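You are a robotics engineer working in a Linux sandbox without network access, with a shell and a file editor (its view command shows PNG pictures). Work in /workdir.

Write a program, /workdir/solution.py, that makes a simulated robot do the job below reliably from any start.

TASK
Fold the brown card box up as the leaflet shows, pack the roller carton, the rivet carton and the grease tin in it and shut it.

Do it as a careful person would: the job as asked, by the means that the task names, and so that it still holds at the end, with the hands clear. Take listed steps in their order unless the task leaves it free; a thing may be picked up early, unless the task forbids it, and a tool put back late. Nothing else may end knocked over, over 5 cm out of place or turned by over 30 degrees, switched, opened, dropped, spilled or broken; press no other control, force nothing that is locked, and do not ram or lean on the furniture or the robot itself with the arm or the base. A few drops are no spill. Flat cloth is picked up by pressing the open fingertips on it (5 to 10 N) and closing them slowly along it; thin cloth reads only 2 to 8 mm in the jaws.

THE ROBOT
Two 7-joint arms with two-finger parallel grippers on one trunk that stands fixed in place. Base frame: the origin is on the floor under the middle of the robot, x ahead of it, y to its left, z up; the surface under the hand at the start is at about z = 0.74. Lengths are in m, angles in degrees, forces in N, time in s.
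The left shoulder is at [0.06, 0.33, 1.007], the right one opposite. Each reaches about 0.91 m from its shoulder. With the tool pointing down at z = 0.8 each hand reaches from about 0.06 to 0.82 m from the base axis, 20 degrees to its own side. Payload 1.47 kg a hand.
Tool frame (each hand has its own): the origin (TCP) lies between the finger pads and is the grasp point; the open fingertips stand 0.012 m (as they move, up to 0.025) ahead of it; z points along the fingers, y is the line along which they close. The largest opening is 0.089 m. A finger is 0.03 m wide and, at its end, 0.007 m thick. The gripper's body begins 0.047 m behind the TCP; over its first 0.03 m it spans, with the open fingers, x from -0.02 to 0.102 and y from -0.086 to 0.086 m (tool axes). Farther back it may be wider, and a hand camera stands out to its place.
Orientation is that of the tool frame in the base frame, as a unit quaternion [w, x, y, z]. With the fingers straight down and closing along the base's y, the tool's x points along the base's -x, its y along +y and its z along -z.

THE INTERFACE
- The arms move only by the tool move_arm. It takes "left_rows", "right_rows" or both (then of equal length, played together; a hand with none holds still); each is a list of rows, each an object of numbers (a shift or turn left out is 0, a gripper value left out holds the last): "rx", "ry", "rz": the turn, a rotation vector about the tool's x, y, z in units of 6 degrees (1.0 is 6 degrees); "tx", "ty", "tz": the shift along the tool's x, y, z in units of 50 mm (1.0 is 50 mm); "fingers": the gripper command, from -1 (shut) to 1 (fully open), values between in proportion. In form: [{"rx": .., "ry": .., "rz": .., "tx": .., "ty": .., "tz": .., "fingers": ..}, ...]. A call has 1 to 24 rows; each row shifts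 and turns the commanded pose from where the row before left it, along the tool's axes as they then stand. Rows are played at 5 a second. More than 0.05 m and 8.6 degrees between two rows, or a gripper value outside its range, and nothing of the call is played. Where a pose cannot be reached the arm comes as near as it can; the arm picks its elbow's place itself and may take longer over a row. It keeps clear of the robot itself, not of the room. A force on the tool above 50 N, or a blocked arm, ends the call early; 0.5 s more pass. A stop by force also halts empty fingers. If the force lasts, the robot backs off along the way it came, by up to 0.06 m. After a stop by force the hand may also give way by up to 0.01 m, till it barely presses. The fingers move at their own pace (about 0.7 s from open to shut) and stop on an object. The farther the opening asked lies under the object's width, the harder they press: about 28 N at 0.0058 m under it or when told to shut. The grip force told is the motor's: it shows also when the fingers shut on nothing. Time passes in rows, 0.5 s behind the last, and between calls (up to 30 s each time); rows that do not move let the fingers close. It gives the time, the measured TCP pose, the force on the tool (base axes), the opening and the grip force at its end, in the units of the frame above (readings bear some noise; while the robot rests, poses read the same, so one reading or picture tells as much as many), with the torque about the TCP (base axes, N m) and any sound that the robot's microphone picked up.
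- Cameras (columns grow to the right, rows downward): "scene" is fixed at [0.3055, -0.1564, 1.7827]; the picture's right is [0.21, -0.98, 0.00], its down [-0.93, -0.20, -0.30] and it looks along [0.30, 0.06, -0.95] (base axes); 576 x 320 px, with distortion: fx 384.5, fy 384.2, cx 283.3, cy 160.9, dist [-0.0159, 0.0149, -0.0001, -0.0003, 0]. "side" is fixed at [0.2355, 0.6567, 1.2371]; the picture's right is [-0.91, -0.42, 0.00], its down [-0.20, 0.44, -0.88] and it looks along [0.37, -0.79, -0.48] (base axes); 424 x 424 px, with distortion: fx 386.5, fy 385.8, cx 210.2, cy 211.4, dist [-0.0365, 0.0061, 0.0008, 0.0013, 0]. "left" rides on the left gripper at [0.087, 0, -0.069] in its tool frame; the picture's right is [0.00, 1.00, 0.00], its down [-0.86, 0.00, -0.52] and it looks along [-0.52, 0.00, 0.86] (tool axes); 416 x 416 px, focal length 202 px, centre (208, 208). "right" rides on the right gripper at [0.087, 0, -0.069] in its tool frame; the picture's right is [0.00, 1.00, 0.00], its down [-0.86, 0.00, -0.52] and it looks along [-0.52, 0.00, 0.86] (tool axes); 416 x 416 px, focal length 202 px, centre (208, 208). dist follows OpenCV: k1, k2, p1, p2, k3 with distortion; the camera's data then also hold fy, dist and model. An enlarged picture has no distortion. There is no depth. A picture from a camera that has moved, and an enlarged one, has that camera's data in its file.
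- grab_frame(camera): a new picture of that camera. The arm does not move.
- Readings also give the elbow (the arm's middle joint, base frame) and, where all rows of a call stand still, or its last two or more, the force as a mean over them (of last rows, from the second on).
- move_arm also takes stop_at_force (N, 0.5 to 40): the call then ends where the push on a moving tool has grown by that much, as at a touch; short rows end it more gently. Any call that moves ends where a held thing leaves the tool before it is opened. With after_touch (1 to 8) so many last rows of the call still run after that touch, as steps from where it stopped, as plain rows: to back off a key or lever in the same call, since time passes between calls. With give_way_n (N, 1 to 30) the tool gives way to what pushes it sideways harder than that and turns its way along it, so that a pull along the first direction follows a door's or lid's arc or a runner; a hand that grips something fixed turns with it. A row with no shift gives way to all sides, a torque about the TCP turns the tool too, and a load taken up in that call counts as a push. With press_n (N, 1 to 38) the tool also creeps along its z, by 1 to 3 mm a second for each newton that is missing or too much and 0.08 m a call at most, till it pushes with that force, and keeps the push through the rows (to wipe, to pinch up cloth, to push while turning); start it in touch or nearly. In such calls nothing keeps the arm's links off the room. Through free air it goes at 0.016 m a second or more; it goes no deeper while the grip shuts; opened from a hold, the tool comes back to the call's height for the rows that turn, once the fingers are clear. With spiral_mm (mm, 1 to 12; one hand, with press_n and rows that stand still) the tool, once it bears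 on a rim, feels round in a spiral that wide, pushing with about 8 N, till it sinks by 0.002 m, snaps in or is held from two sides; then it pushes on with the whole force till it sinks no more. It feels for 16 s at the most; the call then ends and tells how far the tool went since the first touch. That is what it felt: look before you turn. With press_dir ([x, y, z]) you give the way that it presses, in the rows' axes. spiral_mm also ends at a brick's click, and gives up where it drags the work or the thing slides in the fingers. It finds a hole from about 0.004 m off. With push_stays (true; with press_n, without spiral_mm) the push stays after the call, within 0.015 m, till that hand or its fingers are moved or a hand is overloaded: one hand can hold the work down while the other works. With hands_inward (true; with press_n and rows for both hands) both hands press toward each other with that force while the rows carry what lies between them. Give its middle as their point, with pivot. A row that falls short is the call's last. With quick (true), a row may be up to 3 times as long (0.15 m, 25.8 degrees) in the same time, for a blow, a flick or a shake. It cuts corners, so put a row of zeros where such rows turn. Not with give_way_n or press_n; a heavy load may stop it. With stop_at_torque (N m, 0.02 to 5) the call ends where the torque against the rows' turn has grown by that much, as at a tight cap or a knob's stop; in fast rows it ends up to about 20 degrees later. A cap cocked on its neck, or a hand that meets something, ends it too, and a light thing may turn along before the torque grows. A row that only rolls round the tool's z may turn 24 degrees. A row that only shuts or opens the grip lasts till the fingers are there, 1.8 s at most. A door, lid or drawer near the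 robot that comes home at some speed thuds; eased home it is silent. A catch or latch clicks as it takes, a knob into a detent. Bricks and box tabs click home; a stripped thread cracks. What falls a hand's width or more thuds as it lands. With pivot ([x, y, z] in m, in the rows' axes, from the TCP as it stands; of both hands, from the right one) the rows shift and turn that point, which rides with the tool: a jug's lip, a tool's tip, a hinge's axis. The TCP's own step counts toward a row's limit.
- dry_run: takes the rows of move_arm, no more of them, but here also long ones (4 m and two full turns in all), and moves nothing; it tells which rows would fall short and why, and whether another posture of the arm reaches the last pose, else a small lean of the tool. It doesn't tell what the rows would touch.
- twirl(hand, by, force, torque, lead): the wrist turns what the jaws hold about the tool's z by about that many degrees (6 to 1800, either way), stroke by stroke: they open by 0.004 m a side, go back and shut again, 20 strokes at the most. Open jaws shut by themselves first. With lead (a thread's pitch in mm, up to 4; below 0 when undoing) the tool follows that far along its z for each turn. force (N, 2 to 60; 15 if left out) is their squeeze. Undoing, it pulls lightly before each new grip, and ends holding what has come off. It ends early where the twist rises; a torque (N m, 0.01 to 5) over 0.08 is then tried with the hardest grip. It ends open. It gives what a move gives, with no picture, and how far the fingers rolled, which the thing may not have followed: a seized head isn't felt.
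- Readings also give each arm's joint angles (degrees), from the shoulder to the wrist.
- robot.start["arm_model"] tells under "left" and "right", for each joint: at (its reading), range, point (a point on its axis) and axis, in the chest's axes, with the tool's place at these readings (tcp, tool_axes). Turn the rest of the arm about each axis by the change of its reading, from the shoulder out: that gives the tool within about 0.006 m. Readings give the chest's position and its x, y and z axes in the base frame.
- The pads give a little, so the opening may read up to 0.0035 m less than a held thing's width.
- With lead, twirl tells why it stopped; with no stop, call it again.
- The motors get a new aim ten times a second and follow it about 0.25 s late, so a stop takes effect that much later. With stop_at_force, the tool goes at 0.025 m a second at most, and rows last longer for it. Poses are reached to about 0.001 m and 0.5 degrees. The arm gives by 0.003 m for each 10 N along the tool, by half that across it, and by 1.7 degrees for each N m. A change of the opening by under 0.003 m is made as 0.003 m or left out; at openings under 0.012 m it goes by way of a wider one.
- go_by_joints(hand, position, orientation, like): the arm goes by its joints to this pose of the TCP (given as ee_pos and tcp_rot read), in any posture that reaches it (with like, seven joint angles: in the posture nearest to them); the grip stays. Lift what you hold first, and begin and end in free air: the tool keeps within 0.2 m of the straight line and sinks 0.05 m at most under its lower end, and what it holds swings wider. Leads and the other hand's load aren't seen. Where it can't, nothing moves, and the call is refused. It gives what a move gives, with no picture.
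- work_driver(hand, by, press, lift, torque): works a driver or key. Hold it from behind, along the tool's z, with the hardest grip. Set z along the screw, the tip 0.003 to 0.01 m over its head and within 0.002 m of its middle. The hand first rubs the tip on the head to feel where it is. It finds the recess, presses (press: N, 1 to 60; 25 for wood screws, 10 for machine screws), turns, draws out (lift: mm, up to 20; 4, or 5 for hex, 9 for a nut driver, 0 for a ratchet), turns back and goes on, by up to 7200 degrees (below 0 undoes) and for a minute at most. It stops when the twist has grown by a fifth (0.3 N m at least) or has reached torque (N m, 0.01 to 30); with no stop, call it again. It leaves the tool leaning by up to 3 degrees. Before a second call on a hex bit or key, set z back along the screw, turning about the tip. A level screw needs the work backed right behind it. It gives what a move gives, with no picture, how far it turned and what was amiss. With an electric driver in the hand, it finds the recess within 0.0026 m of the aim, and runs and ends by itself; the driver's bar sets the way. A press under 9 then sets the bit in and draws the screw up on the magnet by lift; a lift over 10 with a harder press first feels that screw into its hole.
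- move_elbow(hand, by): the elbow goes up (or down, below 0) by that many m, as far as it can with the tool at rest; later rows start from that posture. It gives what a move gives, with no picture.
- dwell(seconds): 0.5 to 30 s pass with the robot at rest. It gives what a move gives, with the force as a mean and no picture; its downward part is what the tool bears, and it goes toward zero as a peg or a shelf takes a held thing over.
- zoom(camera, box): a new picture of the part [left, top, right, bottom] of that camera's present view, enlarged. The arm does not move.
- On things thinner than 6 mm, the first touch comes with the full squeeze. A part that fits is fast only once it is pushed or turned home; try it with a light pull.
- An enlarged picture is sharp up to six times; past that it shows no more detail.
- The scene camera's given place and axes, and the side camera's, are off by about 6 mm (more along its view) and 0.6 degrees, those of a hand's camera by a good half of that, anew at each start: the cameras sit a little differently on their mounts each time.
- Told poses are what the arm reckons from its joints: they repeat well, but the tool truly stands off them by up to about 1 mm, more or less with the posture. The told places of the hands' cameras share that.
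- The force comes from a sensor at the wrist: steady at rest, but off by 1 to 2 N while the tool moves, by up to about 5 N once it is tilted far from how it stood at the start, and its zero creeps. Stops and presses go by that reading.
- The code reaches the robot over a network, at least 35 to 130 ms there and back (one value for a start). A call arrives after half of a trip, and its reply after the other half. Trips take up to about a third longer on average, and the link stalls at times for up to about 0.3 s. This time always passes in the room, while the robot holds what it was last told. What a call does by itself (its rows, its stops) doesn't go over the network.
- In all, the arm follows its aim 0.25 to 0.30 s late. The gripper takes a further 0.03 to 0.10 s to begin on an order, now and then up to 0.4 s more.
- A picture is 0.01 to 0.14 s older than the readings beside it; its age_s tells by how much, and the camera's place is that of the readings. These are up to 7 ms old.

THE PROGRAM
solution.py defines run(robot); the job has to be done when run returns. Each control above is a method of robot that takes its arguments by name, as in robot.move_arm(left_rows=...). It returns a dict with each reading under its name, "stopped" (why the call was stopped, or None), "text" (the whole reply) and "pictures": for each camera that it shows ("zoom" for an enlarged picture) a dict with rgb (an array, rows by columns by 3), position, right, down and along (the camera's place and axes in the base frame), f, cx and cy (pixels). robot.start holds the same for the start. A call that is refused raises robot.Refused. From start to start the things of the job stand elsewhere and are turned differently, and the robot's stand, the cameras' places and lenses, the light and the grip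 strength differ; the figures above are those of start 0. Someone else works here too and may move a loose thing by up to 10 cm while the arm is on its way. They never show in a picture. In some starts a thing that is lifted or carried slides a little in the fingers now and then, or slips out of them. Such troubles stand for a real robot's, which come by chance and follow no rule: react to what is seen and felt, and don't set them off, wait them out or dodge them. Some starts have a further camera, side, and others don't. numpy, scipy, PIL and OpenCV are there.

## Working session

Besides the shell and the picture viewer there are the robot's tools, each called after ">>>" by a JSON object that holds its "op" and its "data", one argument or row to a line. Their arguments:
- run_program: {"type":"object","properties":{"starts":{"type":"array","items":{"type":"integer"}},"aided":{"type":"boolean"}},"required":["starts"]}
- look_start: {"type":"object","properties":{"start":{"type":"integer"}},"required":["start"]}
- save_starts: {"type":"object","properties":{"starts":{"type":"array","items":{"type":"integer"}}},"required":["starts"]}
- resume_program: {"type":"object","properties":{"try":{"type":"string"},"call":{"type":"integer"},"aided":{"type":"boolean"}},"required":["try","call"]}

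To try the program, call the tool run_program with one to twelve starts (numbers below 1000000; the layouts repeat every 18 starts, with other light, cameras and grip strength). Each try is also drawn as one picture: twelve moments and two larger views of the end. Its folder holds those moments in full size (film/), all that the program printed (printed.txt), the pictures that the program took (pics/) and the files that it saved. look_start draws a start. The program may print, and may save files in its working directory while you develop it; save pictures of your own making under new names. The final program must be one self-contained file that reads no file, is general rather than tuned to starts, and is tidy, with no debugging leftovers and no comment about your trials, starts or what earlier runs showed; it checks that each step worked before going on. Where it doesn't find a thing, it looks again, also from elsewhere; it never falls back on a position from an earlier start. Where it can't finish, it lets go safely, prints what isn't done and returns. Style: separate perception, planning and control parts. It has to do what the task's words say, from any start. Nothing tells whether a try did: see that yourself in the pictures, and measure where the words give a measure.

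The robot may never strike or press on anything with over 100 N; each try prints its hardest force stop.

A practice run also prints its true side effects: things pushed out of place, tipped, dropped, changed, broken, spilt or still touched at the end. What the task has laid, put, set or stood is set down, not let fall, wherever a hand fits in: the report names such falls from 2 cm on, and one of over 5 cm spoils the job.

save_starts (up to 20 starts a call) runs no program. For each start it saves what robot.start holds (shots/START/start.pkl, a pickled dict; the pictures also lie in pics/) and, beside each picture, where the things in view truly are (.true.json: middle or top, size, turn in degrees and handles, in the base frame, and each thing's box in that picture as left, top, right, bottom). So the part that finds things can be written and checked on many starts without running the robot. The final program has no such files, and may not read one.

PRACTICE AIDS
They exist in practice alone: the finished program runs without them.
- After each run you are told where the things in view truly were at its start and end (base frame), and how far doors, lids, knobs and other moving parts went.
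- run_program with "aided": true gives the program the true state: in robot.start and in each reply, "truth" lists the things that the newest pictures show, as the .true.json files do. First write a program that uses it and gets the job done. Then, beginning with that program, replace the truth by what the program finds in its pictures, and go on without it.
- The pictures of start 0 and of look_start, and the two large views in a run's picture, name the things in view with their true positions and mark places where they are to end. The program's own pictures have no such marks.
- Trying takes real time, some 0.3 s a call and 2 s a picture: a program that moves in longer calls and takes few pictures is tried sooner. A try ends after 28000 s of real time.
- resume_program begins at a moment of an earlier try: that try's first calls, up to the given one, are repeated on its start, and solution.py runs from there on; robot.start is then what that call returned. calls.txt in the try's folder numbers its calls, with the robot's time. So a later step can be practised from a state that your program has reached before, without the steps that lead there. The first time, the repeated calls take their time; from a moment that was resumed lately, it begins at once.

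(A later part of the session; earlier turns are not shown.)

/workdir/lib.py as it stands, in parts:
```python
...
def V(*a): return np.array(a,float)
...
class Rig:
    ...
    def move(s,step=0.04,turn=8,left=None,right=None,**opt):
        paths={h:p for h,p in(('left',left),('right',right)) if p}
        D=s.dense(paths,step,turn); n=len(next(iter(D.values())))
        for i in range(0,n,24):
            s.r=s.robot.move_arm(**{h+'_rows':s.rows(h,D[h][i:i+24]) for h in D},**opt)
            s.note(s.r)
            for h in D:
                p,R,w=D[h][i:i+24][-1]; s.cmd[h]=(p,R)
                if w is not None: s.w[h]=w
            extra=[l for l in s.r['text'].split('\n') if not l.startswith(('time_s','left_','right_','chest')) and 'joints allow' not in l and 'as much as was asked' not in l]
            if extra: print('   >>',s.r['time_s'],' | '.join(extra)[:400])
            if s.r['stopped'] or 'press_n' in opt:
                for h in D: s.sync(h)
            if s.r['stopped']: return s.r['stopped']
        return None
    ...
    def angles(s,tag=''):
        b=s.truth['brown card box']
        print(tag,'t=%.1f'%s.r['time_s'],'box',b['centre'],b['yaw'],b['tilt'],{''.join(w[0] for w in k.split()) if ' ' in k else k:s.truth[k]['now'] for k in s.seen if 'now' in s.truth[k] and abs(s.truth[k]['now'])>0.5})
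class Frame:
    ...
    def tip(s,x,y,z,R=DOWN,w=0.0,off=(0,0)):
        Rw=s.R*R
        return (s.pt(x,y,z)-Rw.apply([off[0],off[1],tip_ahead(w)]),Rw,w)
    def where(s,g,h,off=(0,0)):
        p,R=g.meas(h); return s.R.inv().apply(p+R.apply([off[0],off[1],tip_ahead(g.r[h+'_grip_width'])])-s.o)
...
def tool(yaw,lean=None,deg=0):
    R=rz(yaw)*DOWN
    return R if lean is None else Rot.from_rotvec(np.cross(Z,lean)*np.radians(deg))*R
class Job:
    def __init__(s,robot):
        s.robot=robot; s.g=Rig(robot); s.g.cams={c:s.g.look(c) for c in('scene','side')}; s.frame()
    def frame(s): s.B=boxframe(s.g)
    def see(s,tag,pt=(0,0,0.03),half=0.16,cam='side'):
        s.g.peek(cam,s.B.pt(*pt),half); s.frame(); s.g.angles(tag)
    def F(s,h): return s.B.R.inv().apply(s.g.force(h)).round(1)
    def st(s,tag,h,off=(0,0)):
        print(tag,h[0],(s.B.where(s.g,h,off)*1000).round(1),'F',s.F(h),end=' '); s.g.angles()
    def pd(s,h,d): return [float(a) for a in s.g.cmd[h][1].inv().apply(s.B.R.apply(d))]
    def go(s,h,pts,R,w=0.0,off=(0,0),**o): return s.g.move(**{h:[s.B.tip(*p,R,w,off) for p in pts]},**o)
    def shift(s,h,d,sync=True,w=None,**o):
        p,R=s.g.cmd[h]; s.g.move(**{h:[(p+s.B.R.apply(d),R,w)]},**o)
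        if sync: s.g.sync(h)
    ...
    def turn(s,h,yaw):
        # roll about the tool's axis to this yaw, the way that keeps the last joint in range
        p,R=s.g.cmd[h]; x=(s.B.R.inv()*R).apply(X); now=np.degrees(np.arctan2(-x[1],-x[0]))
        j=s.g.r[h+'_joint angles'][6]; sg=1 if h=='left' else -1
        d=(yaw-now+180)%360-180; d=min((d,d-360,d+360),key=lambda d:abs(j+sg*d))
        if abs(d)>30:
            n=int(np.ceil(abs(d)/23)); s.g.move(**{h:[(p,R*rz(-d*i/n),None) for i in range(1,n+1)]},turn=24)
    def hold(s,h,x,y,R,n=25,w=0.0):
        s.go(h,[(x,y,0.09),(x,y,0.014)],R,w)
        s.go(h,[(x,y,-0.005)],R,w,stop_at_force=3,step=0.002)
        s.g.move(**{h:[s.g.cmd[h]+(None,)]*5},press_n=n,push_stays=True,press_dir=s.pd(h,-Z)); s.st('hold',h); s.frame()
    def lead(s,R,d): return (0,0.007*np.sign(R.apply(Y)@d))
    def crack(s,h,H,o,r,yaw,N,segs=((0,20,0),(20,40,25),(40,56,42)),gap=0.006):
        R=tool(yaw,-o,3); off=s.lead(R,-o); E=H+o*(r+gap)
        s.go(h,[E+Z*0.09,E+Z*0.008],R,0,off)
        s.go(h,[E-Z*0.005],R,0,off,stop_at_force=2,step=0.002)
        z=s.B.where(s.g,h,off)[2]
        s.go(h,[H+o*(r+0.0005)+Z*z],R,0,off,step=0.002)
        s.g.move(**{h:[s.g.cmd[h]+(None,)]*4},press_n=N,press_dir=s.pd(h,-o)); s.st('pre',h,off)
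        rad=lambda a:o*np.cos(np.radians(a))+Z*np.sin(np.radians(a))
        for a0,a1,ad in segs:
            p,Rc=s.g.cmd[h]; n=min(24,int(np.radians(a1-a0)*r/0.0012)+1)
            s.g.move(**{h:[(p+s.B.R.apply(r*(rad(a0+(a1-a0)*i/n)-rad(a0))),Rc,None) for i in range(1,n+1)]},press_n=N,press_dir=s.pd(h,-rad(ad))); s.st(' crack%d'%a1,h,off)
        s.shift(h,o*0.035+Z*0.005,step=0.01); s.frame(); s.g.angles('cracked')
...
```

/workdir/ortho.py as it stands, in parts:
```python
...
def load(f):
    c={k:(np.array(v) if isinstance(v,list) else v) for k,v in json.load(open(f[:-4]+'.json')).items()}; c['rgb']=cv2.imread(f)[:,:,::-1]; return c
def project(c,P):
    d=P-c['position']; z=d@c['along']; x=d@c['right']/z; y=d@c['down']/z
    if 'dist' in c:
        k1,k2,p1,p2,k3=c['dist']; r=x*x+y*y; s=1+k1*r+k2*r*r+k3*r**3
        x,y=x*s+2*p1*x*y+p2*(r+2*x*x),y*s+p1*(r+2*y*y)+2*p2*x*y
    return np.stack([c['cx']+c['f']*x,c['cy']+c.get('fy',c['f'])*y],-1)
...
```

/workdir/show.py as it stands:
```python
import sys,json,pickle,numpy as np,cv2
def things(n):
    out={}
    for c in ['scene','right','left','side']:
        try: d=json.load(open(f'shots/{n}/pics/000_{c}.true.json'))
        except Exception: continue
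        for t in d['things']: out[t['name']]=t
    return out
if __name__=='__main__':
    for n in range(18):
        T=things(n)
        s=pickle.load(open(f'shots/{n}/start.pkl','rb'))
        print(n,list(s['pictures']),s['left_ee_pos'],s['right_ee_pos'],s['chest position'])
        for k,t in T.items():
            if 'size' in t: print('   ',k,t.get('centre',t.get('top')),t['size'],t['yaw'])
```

>>> {"op": "resume_program", "data": {
  "try": "009_start0",
  "call": 19,
  "aided": true
}}

```text
start 0: the program ran to its end; ended at 177 s after 28 calls; force stops 0; side effects: kitbox is still touched; picture: runs/010_start0/film.png
truly, at the start (base frame, m): brown card box middle [0.591, -0.059, 0.741], turned -176.0 degrees; roller carton middle [0.48, 0.193, 0.75], turned 129.0 degrees; brown card box inside top [0.591, -0.061, 0.743], turned -176.0 degrees; rivet carton middle [0.772, 0.164, 0.748], turned 171.0 degrees; grease tin middle [0.692, -0.465, 0.748], turned -8.0 degrees; brown card box right back ear middle [0.487, -0.185, 0.741], turned to 0.0 degrees (shut 90.0, open 0.0); brown card box right front ear middle [0.469, 0.05, 0.741], turned to -0.0 degrees (shut 90.0, open 0.0); brown card box inner wall middle [0.577, 0.118, 0.741], turned to -0.0 degrees (shut 90.0, open 0.0); brown card box right side middle [0.478, -0.068, 0.741], turned to 0.0 degrees (shut 90.0, open 0.0); brown card box wall top middle [0.58, 0.089, 0.741], turned to -0.0 degrees (shut 90.0, open 0.0); brown card box front wall middle [0.582, 0.059, 0.741], turned to -0.0 degrees (shut 90.0, open 0.0); brown card box right lid wing middle [0.506, -0.301, 0.741], turned to 0.0 degrees (shut 90.0, open 0.0); brown card box back wall middle [0.599, -0.177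, 0.741], turned to -0.0 degrees (shut 90.0, open 0.0); brown card box lid middle [0.608, -0.29, 0.741], turned to 0.0 degrees (shut 90.0, open 0.0); brown card box left front ear middle [0.695, 0.066, 0.741], turned to -0.0 degrees (shut 90.0, open 0.0); brown card box left back ear middle [0.712, -0.168, 0.741], turned to 0.0 degrees (shut 90.0, open 0.0)
truly, at the end (base frame, m): brown card box middle [0.604, -0.061, 0.741], turned -175.0 degrees; roller carton middle [0.48, 0.193, 0.75], turned 129.0 degrees; brown card box inside top [0.605, -0.063, 0.743], turned -175.0 degrees; rivet carton middle [0.772, 0.164, 0.748], turned 171.0 degrees; grease tin middle [0.692, -0.465, 0.748], turned -8.0 degrees; brown card box right side middle [0.521, -0.068, 0.768], turned to 96.4 degrees (shut 90.0, open 0.0); brown card box left side middle [0.717, -0.052, 0.742], turned to 0.1 degrees (shut 90.0, open 0.0); brown card box front wall middle [0.595, 0.057, 0.742], turned to 0.0 degrees (shut 90.0, open 0.0); brown card box left front ear middle [0.708, 0.065, 0.742], turned to 0.0 degrees (shut 90.0, open 0.0); brown card box right back ear middle [0.509, -0.178, 0.77], turned to -45.0 degrees (shut 90.0, open 0.0); brown card box right front ear middle [0.492, 0.039, 0.77], turned to -45.0 degrees (shut 90.0, open 0.0); brown card box wall top middle [0.593, 0.086, 0.742], turned to -0.0 degrees (shut 90.0, open 0.0); brown card box inner wall middle [0.59, 0.116, 0.742], turned to -0.0 degrees (shut 90.0, open 0.0); brown card box back wall middle [0.614, -0.179, 0.742], turned to 0.1 degrees (shut 90.0, open 0.0); brown card box left back ear middle [0.727, -0.169, 0.742], turned to 0.1 degrees (shut 90.0, open 0.0); leaflet middle [0.832, -0.14, 0.887], turned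 -90.0 degrees
truly, parts that move: brown card box right back ear turns from 90 (shut) to 0 (open) degrees: 0 at the start, -78.8 to 0.2 on the way, -45 at the end; brown card box right front ear turns from 90 (shut) to 0 (open) degrees: -0 at the start, -78.9 to -0 on the way, -45 at the end; brown card box inner wall turns from 90 (shut) to 0 (open) degrees: -0 at the start, -0 to -0 on the way, -0 at the end; brown card box right side turns from 90 (shut) to 0 (open) degrees: 0 at the start, 0 to 161.4 on the way, 96.4 at the end; brown card box wall top turns from 90 (shut) to 0 (open) degrees: -0 at the start, -0 to -0 on the way, -0 at the end; brown card box front wall turns from 90 (shut) to 0 (open) degrees: -0 at the start, -0 to -0 on the way, 0 at the end; brown card box right lid wing turns from 90 (shut) to 0 (open) degrees: 0 at the start, 0 to 0 on the way, 0 at the end; brown card box back wall turns from 90 (shut) to 0 (open) degrees: -0 at the start, -0 to 0.1 on the way, 0.1 at the end
start t=43.1 box [0.605, -0.061, 0.741] -175.0 0 {'rs': 56.3}
peak r [-71.2   0.3  38.1] F [-2.8 -0.5  0.4]  t=50.0 box [0.605, -0.061, 0.741] -175.0 0 {'rs': 114.1}
   rest t=52.8 box [0.605, -0.061, 0.741] -175.0 0 {'rs': 60.1}
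peak r [-70.8   0.2  38.2] F [-2.1 -0.2  0.4]  t=59.5 box [0.605, -0.061, 0.741] -175.0 0 {'rs': 114.5}
   rest t=62.4 box [0.605, -0.061, 0.741] -175.0 0 {'rs': 62.4}
peak r [-70.7   0.5  37.7] F [-2.6  0.4  0.2]  t=69.0 box [0.605, -0.061, 0.741] -175.0 0 {'rs': 114.7}
 waited r [-70.6   0.4  37.7] F [-2.2  0.5  0.2]  t=94.7 box [0.604, -0.061, 0.741] -175.0 0 {'rs': 114.9}
   rest t=97.5 box [0.604, -0.061, 0.741] -175.0 0 {'rs': 67.7}
peak r [-57.9   0.3  29.4] F [-4.1 -1.   3. ]  t=104.2 box [0.604, -0.061, 0.741] -175.0 0 {'rs': 134.6}
   rest t=107.0 box [0.604, -0.061, 0.741] -175.0 0 {'rs': 72.8, 'rbe': -1.0, 'rfe': -1.0}
peak r [-51.9   0.2  23.4] F [-12.6  -3.7  15.8]  t=113.7 box [0.604, -0.061, 0.741] -175.0 0 {'rs': 145.5, 'rbe': -21.7, 'rfe': -21.7}
   rest t=116.6 box [0.604, -0.061, 0.741] -175.0 0 {'rs': 79.0, 'rbe': -10.2, 'rfe': -10.2}
peak r [-48.9   0.3  18. ] F [-13.7  -3.9  20. ]  t=123.3 box [0.604, -0.061, 0.741] -175.0 0 {'rs': 155.1, 'rfe': -54.4, 'rbe': -54.3}
   rest t=126.3 box [0.604, -0.061, 0.741] -175.0 0 {'rs': 85.2, 'rbe': -35.1, 'rfe': -35.2}
peak r [-47.4   0.3  14.5] F [-15.2  -6.1  24.5]  t=133.0 box [0.604, -0.061, 0.741] -175.0 0 {'rs': 161.3, 'rfe': -78.5, 'rbe': -78.5}
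 waited r [-46.9   0.6  14.5] F [-14.8  -5.7  24.9]  t=143.6 box [0.605, -0.061, 0.741] -175.0 0 {'rs': 161.4, 'rfe': -78.9, 'rbe': -78.8}
   rest t=146.4 box [0.605, -0.061, 0.741] -175.0 0 {'rs': 96.4, 'rbe': -45.0, 'rfe': -45.0}
later t=177.0 box [0.604, -0.061, 0.741] -175.0 0 {'rs': 96.4, 'rbe': -45.0, 'rfe': -45.0}
```

```bash
cd /workdir
cat > table.py <<'E'
from show import *
from ortho import project
out=[]
for n in range(18):
    s=pickle.load(open(f'shots/{n}/start.pkl','rb')); T=things(n)
    X,Y=np.meshgrid(np.arange(1.05,0.2,-0.003),np.arange(0.65,-0.8,-0.003),indexing='ij')
    P=np.stack([X,Y,X*0+0.74],-1); ims=[];m=np.zeros(X.shape,bool)
    for c in('scene','left','right','side'):
        p=s['pictures'][c]; uv=project(p,P).astype(np.float32)
        im=cv2.remap(p['rgb'],uv[...,0]-.5,uv[...,1]-.5,cv2.INTER_LINEAR).astype(float); ims.append(im)
        if c=='scene' or c=='right': m|=(im[...,2]>1.35*im[...,0])&(im[...,2]>70)
    m=cv2.morphologyEx(m.astype(np.uint8),cv2.MORPH_OPEN,np.ones((3,3)))
    k,l,st,_=cv2.connectedComponentsWithStats(m); b=T['brown card box']['centre']
    keep=[i for i in range(1,k) if st[i,4]>600 and abs(Y[l==i].mean()-b[1]+0.1)<0.45 and abs(X[l==i].mean()-b[0])<0.3]
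    m=np.isin(l,keep); r=cv2.minAreaRect(np.stack([X[m],Y[m]],1).astype(np.float32)); c=cv2.boxPoints(r)
    print(n,'box',b[:2],(T['brown card box']['yaw']+360)%360-180,'mat x %.3f..%.3f y %.3f..%.3f ang %.1f'%(np.sort(c[:,0])[:2].mean(),np.sort(c[:,0])[2:].mean(),np.sort(c[:,1])[:2].mean(),np.sort(c[:,1])[2:].mean(),(r[2]+45)%90-45))
    im=ims[0].astype(np.uint8)[:,:,::-1].copy(); cv2.putText(im,str(n),(5,25),0,1,(0,0,255),2); out.append(cv2.resize(im,None,fx=.8,fy=.8,interpolation=cv2.INTER_AREA))
cv2.imwrite('v/a.png',np.vstack([np.hstack(out[i:i+4]) for i in range(0,16,4)]))
E
python3 table.py
```

```text
0 box [0.591, -0.059] 4.0 mat x 0.417..0.885 y -0.550..0.281 ang 0.0
1 box [0.563, -0.026] -10.0 mat x 0.421..0.902 y -0.541..0.300 ang -0.3
2 box [0.586, -0.012] -18.0 mat x 0.426..0.903 y -0.505..0.344 ang 0.0
3 box [0.653, 0.03] -16.0 mat x 0.465..0.942 y -0.445..0.395 ang 0.0
4 box [0.616, 0.007] -13.0 mat x 0.465..0.942 y -0.445..0.380 ang 0.0
5 box [0.597, 0.117] 6.0 mat x 0.419..0.896 y -0.448..0.407 ang 0.3
6 box [0.522, 0.143] -20.0 mat x 0.376..0.842 y -0.392..0.453 ang -0.3
7 box [0.548, -0.013] -11.0 mat x 0.376..0.858 y -0.497..0.355 ang -0.6
8 box [0.499, 0.029] -16.0 mat x 0.328..0.791 y -0.447..0.393 ang -0.3
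9 box [0.555, -0.036] 7.0 mat x 0.360..0.849 y -0.547..0.302 ang 0.0
10 box [0.452, -0.034] -16.0 mat x 0.585..0.661 y -0.225..-0.104 ang 4.8
11 box [0.639, -0.128] 3.0 mat x 0.465..0.941 y -0.592..0.251 ang 0.3
12 box [0.614, -0.085] -1.0 mat x 0.416..0.884 y -0.589..0.246 ang -0.3
13 box [0.482, -0.109] -5.0 mat x 0.318..0.792 y -0.589..0.245 ang 0.0
14 box [0.466, -0.02] -1.0 mat x 0.566..0.703 y -0.400..-0.027 ang 11.5
15 box [0.542, 0.094] -9.0 mat x 0.366..0.840 y -0.442..0.418 ang 0.4
16 box [0.544, 0.086] 2.0 mat x 0.420..0.909 y -0.442..0.401 ang 0.0
17 box [0.564, 0.074] -7.0 mat x 0.000..0.000 y 0.000..0.000 ang 0.0
```

View /workdir/v/a.png

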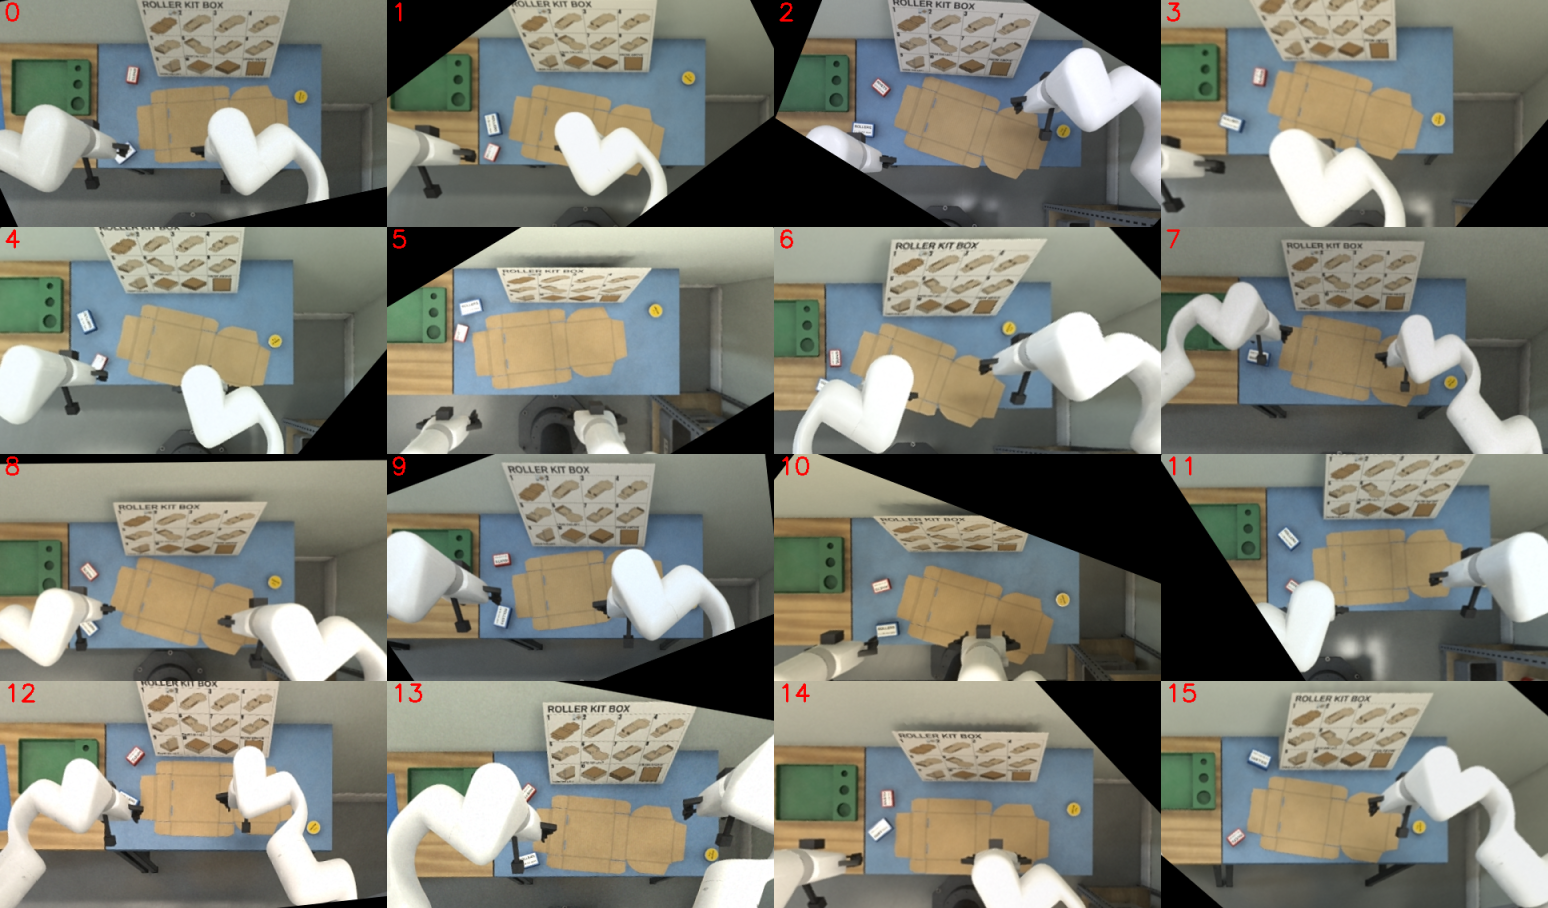

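```bash
cd /workdir
python3 - <<'E'
s=open('lib.py').read()
i=s.index('    def crack(')
s=s[:i]+'''    def crack(s,h,H,o,r,R,N,segs=((0,20,0),(20,40,25),(40,56,42)),gap=0.006,over=False):
        off=s.lead(R,-o); E=H+o*(r+gap)
        s.go(h,[E+Z*0.09,E+Z*0.012],R,0,off)
        if over: z=-0.002-low(R)-R.apply([0,off[1],0])[2]*-1
        else:
            s.go(h,[E-Z*0.005],R,0,off,stop_at_force=2,step=0.002)
            z=s.B.where(s.g,h,off)[2]
        s.go(h,[E+Z*z,H+o*(r+0.0005)+Z*z],R,0,off,step=0.003)
        s.g.move(**{h:[s.g.cmd[h]+(None,)]*4},press_n=N,press_dir=s.pd(h,-o)); s.st('pre',h,off)
        rad=lambda a:o*np.cos(np.radians(a))+Z*np.sin(np.radians(a))
        for a0,a1,ad in segs:
            p,Rc=s.g.cmd[h]; n=min(24,int(np.radians(a1-a0)*r/0.0012)+1)
            s.g.move(**{h:[(p+s.B.R.apply(r*(rad(a0+(a1-a0)*i/n)-rad(a0))),Rc,None) for i in range(1,n+1)]},press_n=N,press_dir=s.pd(h,-rad(ad))); s.st(' crack%d'%a1,h,off)
        s.shift(h,o*r*0.7+Z*0.005,step=0.01); s.frame(); s.g.angles('cracked')
    def sweep(s,h,H,o,L,Rf,a0,a1,wait=0,depth=0.013,back=55):
        def at(a,clear=0):
            R=Rf(a); t=np.radians(a); u=o*np.cos(t)+Z*np.sin(t); n=o*np.sin(t)-Z*np.cos(t)
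            P=R.apply(FINGER); C=H+Z*0.0015+n*0.0015
            T=C+u*(L-depth)-u*((P@u).max())
            # slide the tip along the panel so that it reaches `depth` past the free edge, then touch
            k=np.argmin(P@u); T=C+u*(L-depth)-P[np.argmin(P@n+ (R.apply(FINGER)@u>1)*9)]*0
            up=-R.apply(Z)
            if up@n<0:   # the finger leans over the panel's edge: its flank carries the edge
                f=o-up*(o@up); f/=np.linalg.norm(f)
                T=C+u*L-up*depth-f*(P@f).min()
            else:
                T=C+u*(L-depth)-P[np.argmin(P@n)]
                ax=np.cross(o,Z); T=T-ax*((T-H)@ax)
            T=T+o*clear; T[2]=max(T[2],0.0015-low(R))
            return s.B.tip(*T,R,0)
        S=at(a0,0.008)
        s.g.move(**{h:[(S[0]+Z*0.03,S[1],0),S]},step=0.02)
        s.g.move(**{h:[at(a) for a in np.linspace(a0+8,a1,int((a1-a0)/7)+1)]},step=0.008); s.st('swept',h)
        if wait: s.g.r=s.robot.dwell(seconds=wait)
        if back:
            path=[at(a) for a in np.linspace(a1,back,7)[1:]]+[at(back,0.01)]
            path.append((path[-1][0]+Z*0.05,path[-1][1],0))
            s.g.move(**{h:path},step=0.02); s.frame(); s.g.angles('back')
    def ear(s,h,sx,sy,yaw,a1,side=82,z=0.018,r=0.038,wait=4):
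        R=tool(yaw); H=V(sx*(0.0866+z/np.tan(np.radians(side))),sy*0.0883,z)
        def at(a,c=0):
            t=np.radians(a); u=V(-sx*np.sin(t),sy*np.cos(t),0); n=V(sx*np.cos(t),sy*np.sin(t),0)
            P=R.apply(FINGER); k=np.argmin(P@n); sup=-(P@n).min()
            return H+u*r+n*(sup+0.0015+c)+Z*max(0,r*np.sin(t)*np.cos(np.radians(side)))
        s.go(h,[at(0,0.014)+Z*0.07,at(0,0.014)],R)
        s.go(h,[at(a) for a in np.linspace(0,a1,18)],R,step=0.015); s.st('ear',h)
        if wait: s.g.r=s.robot.dwell(seconds=wait)
        s.go(h,[at(a) for a in np.linspace(a1,75,7)[1:]]+[at(75)+Z*0.07],R,step=0.02); s.frame(); s.g.angles('back')
    def slide(s,T,spots,Rs,n=10):
        for h in spots: s.go(h,[(*spots[h],0.09),(*spots[h],0.014)],Rs[h])
        for h in spots: s.go(h,[(*spots[h],-0.005)],Rs[h],stop_at_force=3,step=0.002)
        z={h:s.B.where(s.g,h)[2]-n*0.0003 for h in spots}
        s.g.move(**{h:[s.B.tip(*spots[h],z[h],Rs[h])]*2 for h in spots})
        for h in spots: s.st('pressed',h)
        Fs=[Frame(s.B.o+(T.o-s.B.o)*t,s.B.yaw+(T.yaw-s.B.yaw)*t) for t in np.linspace(0,1,6)[1:]]
        s.g.move(**{h:[F.tip(*spots[h],z[h],Rs[h]) for F in Fs] for h in spots},step=0.008)
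        s.frame()
        for h in spots: s.st('slid',h)
        s.g.move(**{h:[T.tip(*spots[h],0.1,Rs[h])] for h in spots}); s.frame(); s.g.angles('up')
FINGER=np.array([(x*0.0155,y*0.006,-0.004) for x in(1,-1) for y in(1,-1)]+[(x*0.0125,y*0.006,0) for x in(1,-1) for y in(1,-1)]+[(x*0.008,y*0.0125,-0.008) for x in(1,-1) for y in(1,-1)])
def low(R): return R.apply(FINGER)[:,2].min()
def lean(R,d,deg): return Rot.from_rotvec(np.cross(Z,d)*np.radians(deg))*R
'''
s=s.replace("if over: z=-0.002-low(R)-R.apply([0,off[1],0])[2]*-1","if over: z=-0.003-low(R)")
s=s.replace("""            T=C+u*(L-depth)-u*((P@u).max())
            # slide the tip along the panel so that it reaches `depth` past the free edge, then touch
            k=np.argmin(P@u); T=C+u*(L-depth)-P[np.argmin(P@n+ (R.apply(FINGER)@u>1)*9)]*0
            up=-R.apply(Z)
            if up@n<0:   # the finger leans over the panel's edge: its flank carries the edge
                f=o-up*(o@up); f/=np.linalg.norm(f)
                T=C+u*L-up*depth-f*(P@f).min()
            else:
                T=C+u*(L-depth)-P[np.argmin(P@n)]
                ax=np.cross(o,Z); T=T-ax*((T-H)@ax)
            T=T+o*clear; T[2]=max(T[2],0.0015-low(R))
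""","""            ax=np.cross(o,Z); up=-R.apply(Z); up=up-ax*(up@ax); up/=np.linalg.norm(up)
            if up@n<0:   # the finger leans over the panel's edge: its flank carries the edge
                f=o-up*(o@up); f/=np.linalg.norm(f)
                T=C+u*L-up*(depth+(P@up).min())-f*(P@f).min()
            else:
                T=C+u*(L-depth)-P[np.argmin(P@n)]
                T=T-ax*((T-H)@ax)
            T=T+o*clear; T[2]=max(T[2],s.floor-low(R))
""")
s=s.replace("class Job:\n","class Job:\n    floor=0.0015\n")
open('lib.py','w').write(s)
E
cat > stages.py <<'E'
def s_slide(j,edge=0.42,y=-0.085):
    j.turn('right',90); j.turn('left',-90)
    j.slide(Frame([edge+0.095,y,0.74],0),dict(left=(0,0.04),right=(0,-0.23)),dict(left=tool(-90,Y,15),right=tool(90,-Y,10)))
    j.see('slid')
def s_sides(j):
    j.hold('left',0.0,0.03,tool(-90,Y,28),28)
    for sx in(-1,1):
        o=X*sx; H=V(sx*0.0866,0.012,0); R0=tool(90,-Y,15)
        j.go('right',[(sx*0.12,-0.06,0.11)],R0)
        j.crack('right',H,o,0.053,lean(R0,-o,4),15,over=sx<0)
        j.sweep('right',H,o,0.053,lambda a:lean(R0,o,np.interp(a,[50,110],[0,15])),15,135,wait=15)
        j.go('right',[(sx*0.1,-0.08,0.12)],R0)
        j.see('side',cam='scene')
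    j.up('left',0.12); j.see('sides')
def s_ears(j):
    for h,k,sy in(('left','right',1),('right','left',-1)):
        j.go(h,[(0,sy*0.16,0.13)],j.B.R.inv()*j.g.cmd[h][1]); j.go(h,[(0,sy*0.16,0.13)],tool(-90*sy) if sy>0 else tool(0)); j.turn(h,0)
        j.go(k,[(0,-sy*0.12,0.13)],tool(90) if sy>0 else tool(0)); j.turn(k,0)
        j.hold(k,0.0,-sy*0.04,tool(0,-Y*sy,25),12)
        for sx in(-1,1): j.ear(h,sx,sy,0,160)
        j.go(h,[(0,sy*0.16,0.13)],tool(0)); j.up(k,0.12); j.see('ears',cam='scene')
    j.see('ears')
E
cat > exp.py <<'E'
def run(robot):
    j=Job(robot); s_slide(j); s_sides(j); print('CALL'); s_ears(j)
E
cat lib.py stages.py exp.py > solution.py
```

```text
(no output)
```

>>> {"op": "run_program", "data": {
  "starts": [0],
  "aided": true
}}

```text
start 0: the program ran to its end; ended at 210 s after 83 calls; force stops 1, the hardest at 50 N; side effects: none; picture: runs/011_start0/film.png
truly, at the start (base frame, m): brown card box middle [0.591, -0.059, 0.741], turned -176.0 degrees; roller carton middle [0.48, 0.193, 0.75], turned 129.0 degrees; brown card box inside top [0.591, -0.061, 0.743], turned -176.0 degrees; rivet carton middle [0.772, 0.164, 0.748], turned 171.0 degrees; grease tin middle [0.692, -0.465, 0.748], turned -8.0 degrees; brown card box right back ear middle [0.487, -0.185, 0.741], turned to 0.0 degrees (shut 90.0, open 0.0); brown card box right front ear middle [0.469, 0.05, 0.741], turned to -0.0 degrees (shut 90.0, open 0.0); brown card box inner wall middle [0.577, 0.118, 0.741], turned to -0.0 degrees (shut 90.0, open 0.0); brown card box right side middle [0.478, -0.068, 0.741], turned to 0.0 degrees (shut 90.0, open 0.0); brown card box wall top middle [0.58, 0.089, 0.741], turned to -0.0 degrees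 (shut 90.0, open 0.0); brown card box front wall middle [0.582, 0.059, 0.741], turned to -0.0 degrees (shut 90.0, open 0.0); brown card box right lid wing middle [0.506, -0.301, 0.741], turned to 0.0 degrees (shut 90.0, open 0.0); brown card box back wall middle [0.599, -0.177, 0.741], turned to -0.0 degrees (shut 90.0, open 0.0); brown card box lid middle [0.608, -0.29, 0.741], turned to 0.0 degrees (shut 90.0, open 0.0); brown card box left front ear middle [0.695, 0.066, 0.741], turned to -0.0 degrees (shut 90.0, open 0.0); brown card box left back ear middle [0.712, -0.168, 0.741], turned to 0.0 degrees (shut 90.0, open 0.0)
truly, at the end (base frame, m): brown card box middle [0.541, -0.091, 0.741], turned -176.0 degrees; roller carton middle [0.48, 0.193, 0.75], turned 129.0 degrees; brown card box inside top [0.541, -0.092, 0.743], turned -176.0 degrees; rivet carton middle [0.772, 0.164, 0.748], turned 171.0 degrees; grease tin middle [0.692, -0.465, 0.748], turned -8.0 degrees; brown card box front wall middle [0.534, 0.027, 0.742], turned to 0.0 degrees (shut 90.0, open 0.0); brown card box back wall middle [0.549, -0.209, 0.741], turned to 0.0 degrees (shut 90.0, open 0.0); brown card box wall top middle [0.532, 0.057, 0.742], turned to -0.0 degrees (shut 90.0, open 0.0); brown card box lid middle [0.556, -0.321, 0.741], turned to -0.0 degrees (shut 90.0, open 0.0); brown card box right side middle [0.428, -0.098, 0.742], turned to 1.0 degrees (shut 90.0, open 0.0); brown card box left side middle [0.654, -0.084, 0.742], turned to 0.0 degrees (shut 90.0, open 0.0); brown card box inner wall middle [0.53, 0.087, 0.742], turned to -0.0 degrees (shut 90.0, open 0.0); brown card box right front ear middle [0.421, 0.02, 0.742], turned to 0.0 degrees (shut 90.0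, open 0.0); brown card box left front ear middle [0.647, 0.034, 0.742], turned to 0.1 degrees (shut 90.0, open 0.0); brown card box left back ear middle [0.662, -0.201, 0.742], turned to 0.1 degrees (shut 90.0, open 0.0); brown card box right back ear middle [0.436, -0.215, 0.742], turned to 0.0 degrees (shut 90.0, open 0.0)
truly, parts that move: brown card box right back ear turns from 90 (shut) to 0 (open) degrees: 0 at the start, 0 to 0.1 on the way, 0 at the end; brown card box right front ear turns from 90 (shut) to 0 (open) degrees: -0 at the start, -0 to -0 on the way, 0 at the end; brown card box inner wall turns from 90 (shut) to 0 (open) degrees: -0 at the start, -0 to -0 on the way, -0 at the end; brown card box right side turns from 90 (shut) to 0 (open) degrees: 0 at the start, 0 to 1.2 on the way, 1 at the end; brown card box wall top turns from 90 (shut) to 0 (open) degrees: -0 at the start, -0 to -0 on the way, -0 at the end; brown card box front wall turns from 90 (shut) to 0 (open) degrees: -0 at the start, -0 to 0.3 on the way, 0 at the end; brown card box right lid wing turns from 90 (shut) to 0 (open) degrees: 0 at the start, 0 to 0.1 on the way, 0.1 at the end; brown card box back wall turns from 90 (shut) to 0 (open) degrees: -0 at the start, -0 to -0 on the way, 0 at the end
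': 1.1}
CALL
   >> 121.9 stops so far: 1, the hardest at 50 N
   >> 123.3 stops so far: 1, the hardest at 50 N
   >> 126.4 stops so far: 1, the hardest at 50 N
   >> 127.8 stops so far: 1, the hardest at 50 N
   >> 130.9 stops so far: 1, the hardest at 50 N
   >> 132.9 stops so far: 1, the hardest at 50 N
   >> 134.8 stops so far: 1, the hardest at 50 N
   >> 136.5 stops so far: 1, the hardest at 50 N
hold r [  1.6 -40.3   3.5] F [-3.8 -1.1 12.3]  t=136.5 box [0.54, -0.09, 0.741] -176.0 0 {'rs': 1.1}
   >> 139.1 stops so far: 1, the hardest at 50 N
   >> 143.5 stops so far: 1, the hardest at 50 N
ear l [-57.6  58.1  21.3] F [0.5 0.3 0.3]  t=143.5 box [0.54, -0.089, 0.741] -176.0 0 {'rs': 1.1}
   >> 151.6 stops so far: 1, the hardest at 50 N
back t=151.6 box [0.54, -0.089, 0.741] -176.0 0 {'rs': 1.1}
   >> 153.8 stops so far: 1, the hardest at 50 N
   >> 158.0 stops so far: 1, the hardest at 50 N
ear l [60.  58.3 20.3] F [0.2 0.5 0.1]  t=158.0 box [0.54, -0.089, 0.741] -176.0 0 {'rs': 1.1}
   >> 165.3 stops so far: 1, the hardest at 50 N
back t=165.3 box [0.54, -0.089, 0.741] -176.0 0 {'rs': 1.0}
   >> 166.7 stops so far: 1, the hardest at 50 N
   >> 167.9 stops so far: 1, the hardest at 50 N
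ears t=167.9 box [0.54, -0.089, 0.742] -176.0 0 {'rs': 1.0}
   >> 170.0 stops so far: 1, the hardest at 50 N
   >> 171.5 stops so far: 1, the hardest at 50 N
   >> 173.1 stops so far: 1, the hardest at 50 N
   >> 175.0 stops so far: 1, the hardest at 50 N
   >> 177.1 stops so far: 1, the hardest at 50 N
   >> 178.8 stops so far: 1, the hardest at 50 N
hold l [ 2.4 39.7  3.6] F [-2.1  3.4 11.8]  t=178.8 box [0.541, -0.09, 0.741] -176.0 0 {'rs': 1.0}
   >> 180.6 stops so far: 1, the hardest at 50 N
   >> 185.7 stops so far: 1, the hardest at 50 N
ear r [-59.  -57.3  20.3] F [0.3 0.3 0. ]  t=185.7 box [0.541, -0.09, 0.741] -176.0 0 {'rs': 1.0}
   >> 192.9 stops so far: 1, the hardest at 50 N
back t=192.9 box [0.541, -0.091, 0.741] -176.0 0 {'rs': 1.0}
   >> 195.1 stops so far: 1, the hardest at 50 N
   >> 199.3 stops so far: 1, the hardest at 50 N
ear r [ 59.5 -57.9  19.9] F [ 0.1  0.5 -0.5]  t=199.3 box [0.541, -0.091, 0.741] -176.0 0 {'rs': 1.0}
   >> 206.6 stops so far: 1, the hardest at 50 N
back t=206.6 box [0.541, -0.091, 0.741] -176.0 0 {'rs': 1.0}
   >> 208.0 stops so far: 1, the hardest at 50 N
   >> 210.0 stops so far: 1, the hardest at 50 N
ears t=210.0 box [0.541, -0.091, 0.741] -176.0 0 {'rs': 1.0}
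ears t=210.0 box [0.541, -0.091, 0.741] -176.0 0 {'rs': 1.0}
```

```bash
cd /workdir; grep -v 'stops so far: 1, the hardest at 50 N$' runs/011_start0/printed.txt | head -32 | cut -c1-260
```

```text
pressed l [-0.1 39.5  6.8] F [-1.3  1.5  4.9]  t=16.9 box [0.591, -0.059, 0.741] -176.0 0 {}
pressed r [  -0.4 -230.7    5. ] F [-2.2  0.6  5.3]  t=16.9 box [0.591, -0.059, 0.741] -176.0 0 {}
slid l [-24.4  38.    6.7] F [2.1 2.4 7.4]  t=20.6 box [0.541, -0.082, 0.741] -179.0 0 {}
slid r [ -28.8 -232.2    5. ] F [1.8 1.4 7.2]  t=20.6 box [0.541, -0.082, 0.741] -179.0 0 {}
up t=22.0 box [0.54, -0.082, 0.742] -179.0 0 {}
slid t=22.0 box [0.54, -0.082, 0.742] -179.0 0 {}
hold l [ 2.4 28.4  9.5] F [-7.1  6.8 27.5]  t=26.8 box [0.542, -0.084, 0.741] -179.0 0 {}
pre r [-134.    11.9   -0.7] F [-11.3  -1.2   3.5]  t=35.0 box [0.547, -0.085, 0.741] -179.0 0 {}
   >> 36.2 stops so far: 1, the hardest at 50 N | stopped in row 3 (left hand): the force on the tool passed its limit at 50 N (the readings are from after the stop); the commanded pose is now the measured one
 crack20 r [-131.9   11.5   -0.6] F [-1.2  0.8  0. ]  t=36.2 box [0.55, -0.084, 0.741] -178.0 0 {}
 crack40 r [-116.8   11.9   -2.1] F [-17.5   0.   -5.7]  t=40.0 box [0.565, -0.085, 0.741] -179.0 0 {}
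 crack56 r [-116.7   11.8   -2.4] F [-31.1   1.2 -12.3]  t=43.3 box [0.565, -0.085, 0.741] -179.0 0 {}
cracked t=44.7 box [0.572, -0.085, 0.741] -179.0 0 {'rs': 1.2}
swept r [-65.7  11.7  32.2] F [0.1 0.8 0. ]  t=50.8 box [0.572, -0.085, 0.741] -179.0 0 {'rs': 1.2}
back t=69.2 box [0.572, -0.085, 0.741] -179.0 0 {'rs': 1.2}
side t=70.5 box [0.572, -0.085, 0.741] -179.0 0 {'rs': 1.2}
pre r [118.6  12.    3.3] F [0.  1.4 0. ]  t=79.5 box [0.552, -0.087, 0.741] -177.0 0 {'rs': 1.1}
 crack20 r [35.2 11.7 21.1] F [-0.1  0.7  0. ]  t=83.3 box [0.542, -0.088, 0.741] -177.0 0 {'rs': 1.1}
 crack40 r [-14.3   5.5  15.2] F [18.2 -0.7 -6.1]  t=87.2 box [0.539, -0.09, 0.741] -176.0 0 {'rs': 1.1}
 crack56 r [-29.1   1.   17.2] F [ 30.7  -1.1 -10.7]  t=90.4 box [0.539, -0.09, 0.742] -176.0 0 {'rs': 1.1}
cracked t=92.0 box [0.539, -0.09, 0.741] -176.0 0 {'rs': 1.1}
swept r [66.3 11.9 32.5] F [-0.4  0.6  0.4]  t=99.5 box [0.539, -0.09, 0.741] -176.0 0 {'rs': 1.1}
back t=117.7 box [0.539, -0.09, 0.741] -176.0 0 {'rs': 1.1}
side t=119.0 box [0.539, -0.09, 0.741] -176.0 0 {'rs': 1.1}
sides t=120.3 box [0.539, -0.09, 0.741] -176.0 0 {'rs': 1.1}
CALL
hold r [  1.6 -40.3   3.5] F [-3.8 -1.1 12.3]  t=136.5 box [0.54, -0.09, 0.741] -176.0 0 {'rs': 1.1}
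ear l [-57.6  58.1  21.3] F [0.5 0.3 0.3]  t=143.5 box [0.54, -0.089, 0.741] -176.0 0 {'rs': 1.1}
back t=151.6 box [0.54, -0.089, 0.741] -176.0 0 {'rs': 1.1}
ear l [60.  58.3 20.3] F [0.2 0.5 0.1]  t=158.0 box [0.54, -0.089, 0.741] -176.0 0 {'rs': 1.1}
back t=165.3 box [0.54, -0.089, 0.741] -176.0 0 {'rs': 1.0}
ears t=167.9 box [0.54, -0.089, 0.742] -176.0 0 {'rs': 1.0}
```

```bash
cd /workdir; grep -n ' 3[3-6]\.[0-9] s' runs/011_start0/calls.txt; sed -i "s/and 'as much as was asked' not in l\]/and 'as much as was asked' not in l and 'stops so far' not in l]/" lib.py; cat > exp.py <<'E'
def run(robot):
    j=Job(robot); g=j.g; h='right'
    def both(t):
        j.st(t,'right'); j.st('   ','left')
    both('start')
    j.g.move(right=[g.cmd[h]+(None,)]*4,press_n=15,press_dir=j.pd(h,X)); both('pre')
    for i in range(6):
        p,R=g.cmd[h]
        j.g.move(right=[(p+Z*0.0012*k,R,None) for k in (1,2)],press_n=15,press_dir=j.pd(h,X)); both('up')
E
cat lib.py stages.py exp.py > solution.py
```

```text
18:18 33.5 s move_arm
19:19 35.0 s move_arm
20:20 36.2 s move_arm
```

>>> {"op": "resume_program", "data": {
  "try": "011_start0",
  "call": 18,
  "aided": true
}}

```text
start 0: the program ran to its end; ended at 41 s after 9 calls; force stops 1, the hardest at 50 N; side effects: kitbox is still touched; picture: runs/012_start0/film.png
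truly, at the start (base frame, m): brown card box middle [0.591, -0.059, 0.741], turned -176.0 degrees; roller carton middle [0.48, 0.193, 0.75], turned 129.0 degrees; brown card box inside top [0.591, -0.061, 0.743], turned -176.0 degrees; rivet carton middle [0.772, 0.164, 0.748], turned 171.0 degrees; grease tin middle [0.692, -0.465, 0.748], turned -8.0 degrees; brown card box right back ear middle [0.487, -0.185, 0.741], turned to 0.0 degrees (shut 90.0, open 0.0); brown card box right front ear middle [0.469, 0.05, 0.741], turned to -0.0 degrees (shut 90.0, open 0.0); brown card box inner wall middle [0.577, 0.118, 0.741], turned to -0.0 degrees (shut 90.0, open 0.0); brown card box right side middle [0.478, -0.068, 0.741], turned to 0.0 degrees (shut 90.0, open 0.0); brown card box wall top middle [0.58, 0.089, 0.741], turned to -0.0 degrees (shut 90.0, open 0.0); brown card box front wall middle [0.582, 0.059, 0.741], turned to -0.0 degrees (shut 90.0, open 0.0); brown card box right lid wing middle [0.506, -0.301, 0.741], turned to 0.0 degrees (shut 90.0, open 0.0); brown card box back wall middle [0.599, -0.177, 0.741], turned to -0.0 degrees (shut 90.0, open 0.0); brown card box lid middle [0.608, -0.29, 0.741], turned to 0.0 degrees (shut 90.0, open 0.0); brown card box left front ear middle [0.695, 0.066, 0.741], turned to -0.0 degrees (shut 90.0, open 0.0); brown card box left back ear middle [0.712, -0.168, 0.741], turned to 0.0 degrees (shut 90.0, open 0.0)
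truly, at the end (base frame, m): brown card box middle [0.565, -0.084, 0.741], turned -179.0 degrees; roller carton middle [0.48, 0.193, 0.75], turned 129.0 degrees; brown card box inside top [0.565, -0.086, 0.743], turned -179.0 degrees; rivet carton middle [0.772, 0.164, 0.748], turned 171.0 degrees; grease tin middle [0.692, -0.465, 0.748], turned -8.0 degrees; brown card box right side middle [0.452, -0.087, 0.742], turned to 0.3 degrees (shut 90.0, open 0.0); brown card box front wall middle [0.562, 0.034, 0.742], turned to 0.0 degrees (shut 90.0, open 0.0); brown card box wall top middle [0.562, 0.064, 0.742], turned to -0.0 degrees (shut 90.0, open 0.0); brown card box right front ear middle [0.449, 0.031, 0.742], turned to 0.0 degrees (shut 90.0, open 0.0); brown card box right back ear middle [0.455, -0.204, 0.742], turned to 0.0 degrees (shut 90.0, open 0.0); brown card box inner wall middle [0.561, 0.093, 0.742], turned to -0.0 degrees (shut 90.0, open 0.0); brown card box left side middle [0.678, -0.082, 0.742], turned to 0.1 degrees (shut 90.0, open 0.0); brown card box left front ear middle [0.675, 0.036, 0.742], turned to 0.0 degrees (shut 90.0, open 0.0); brown card box back wall middle [0.568, -0.202, 0.741], turned to 0.0 degrees (shut 90.0, open 0.0); brown card box left back ear middle [0.681, -0.199, 0.742], turned to 0.1 degrees (shut 90.0, open 0.0); brown card box right lid wing middle [0.467, -0.321, 0.742], turned to 0.1 degrees (shut 90.0, open 0.0)
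truly, parts that move: brown card box right back ear turns from 90 (shut) to 0 (open) degrees: 0 at the start, 0 to 0 on the way, 0 at the end; brown card box right front ear turns from 90 (shut) to 0 (open) degrees: -0 at the start, -0 to -0 on the way, 0 at the end; brown card box inner wall turns from 90 (shut) to 0 (open) degrees: -0 at the start, -0 to -0 on the way, -0 at the end; brown card box right side turns from 90 (shut) to 0 (open) degrees: 0 at the start, 0 to 0.5 on the way, 0.3 at the end; brown card box wall top turns from 90 (shut) to 0 (open) degrees: -0 at the start, -0 to -0 on the way, -0 at the end; brown card box front wall turns from 90 (shut) to 0 (open) degrees: -0 at the start, -0 to -0 on the way, 0 at the end; brown card box right lid wing turns from 90 (shut) to 0 (open) degrees: 0 at the start, 0 to 0.1 on the way, 0.1 at the end; brown card box back wall turns from 90 (shut) to 0 (open) degrees: -0 at the start, -0 to -0 on the way, 0 at the end
start r [-146.7   12.     0.7] F [-0.3  0.9 -0.2]  t=33.5 box [0.542, -0.084, 0.741] -179.0 0 {}
    l [ 0.8 30.1  9.5] F [-6.7  6.3 27.2]  t=33.5 box [0.542, -0.084, 0.741] -179.0 0 {}
   >> 34.8 stopped in row 3 (left hand): the force on the tool passed its limit at 50 N (the readings are from after the stop); the commanded pose is now the measured one
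pre r [-144.9   12.9    0.9] F [-0.2  0.2 -0.2]  t=34.8 box [0.545, -0.085, 0.741] -179.0 0 {}
    l [ 1.1 30.4  9.9] F [-1.6  2.4  5.4]  t=34.8 box [0.545, -0.085, 0.741] -179.0 0 {}
up r [-134.    12.1    2.8] F [-2.7  0.4  0. ]  t=35.8 box [0.554, -0.085, 0.741] -179.0 0 {}
    l [ 2.  30.3 10. ] F [0.5 0.4 2.5]  t=35.8 box [0.554, -0.085, 0.741] -179.0 0 {}
up r [-126.1   12.1    5.3] F [-2.2  0.2 -0.7]  t=36.9 box [0.562, -0.084, 0.741] -179.0 0 {}
    l [ 2.  30.5 10. ] F [0.7 0.8 2.9]  t=36.9 box [0.562, -0.084, 0.741] -179.0 0 {}
up r [-118.1   13.1    7.9] F [-0.6  0.5  0.1]  t=37.9 box [0.565, -0.084, 0.741] -179.0 0 {}
    l [ 1.9 30.4 10. ] F [0.7 0.9 3.3]  t=37.9 box [0.565, -0.084, 0.741] -179.0 0 {}
up r [-106.1   12.2   10.5] F [-0.4  0.6  0.2]  t=39.0 box [0.565, -0.084, 0.741] -179.0 0 {}
    l [ 1.9 30.4 10. ] F [0.6 0.7 3.2]  t=39.0 box [0.565, -0.084, 0.741] -179.0 0 {}
up r [-94.7  12.4  12.8] F [-0.2  0.8  0.1]  t=40.0 box [0.565, -0.084, 0.741] -179.0 0 {}
    l [ 1.9 30.4 10. ] F [0.3 0.8 3.4]  t=40.0 box [0.565, -0.084, 0.741] -179.0 0 {}
up r [-82.7  12.   14.8] F [-0.7  1.  -0.1]  t=41.1 box [0.565, -0.084, 0.741] -179.0 0 {}
    l [ 1.9 30.4 10. ] F [0.3 0.9 3.3]  t=41.1 box [0.565, -0.084, 0.741] -179.0 0 {}
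```

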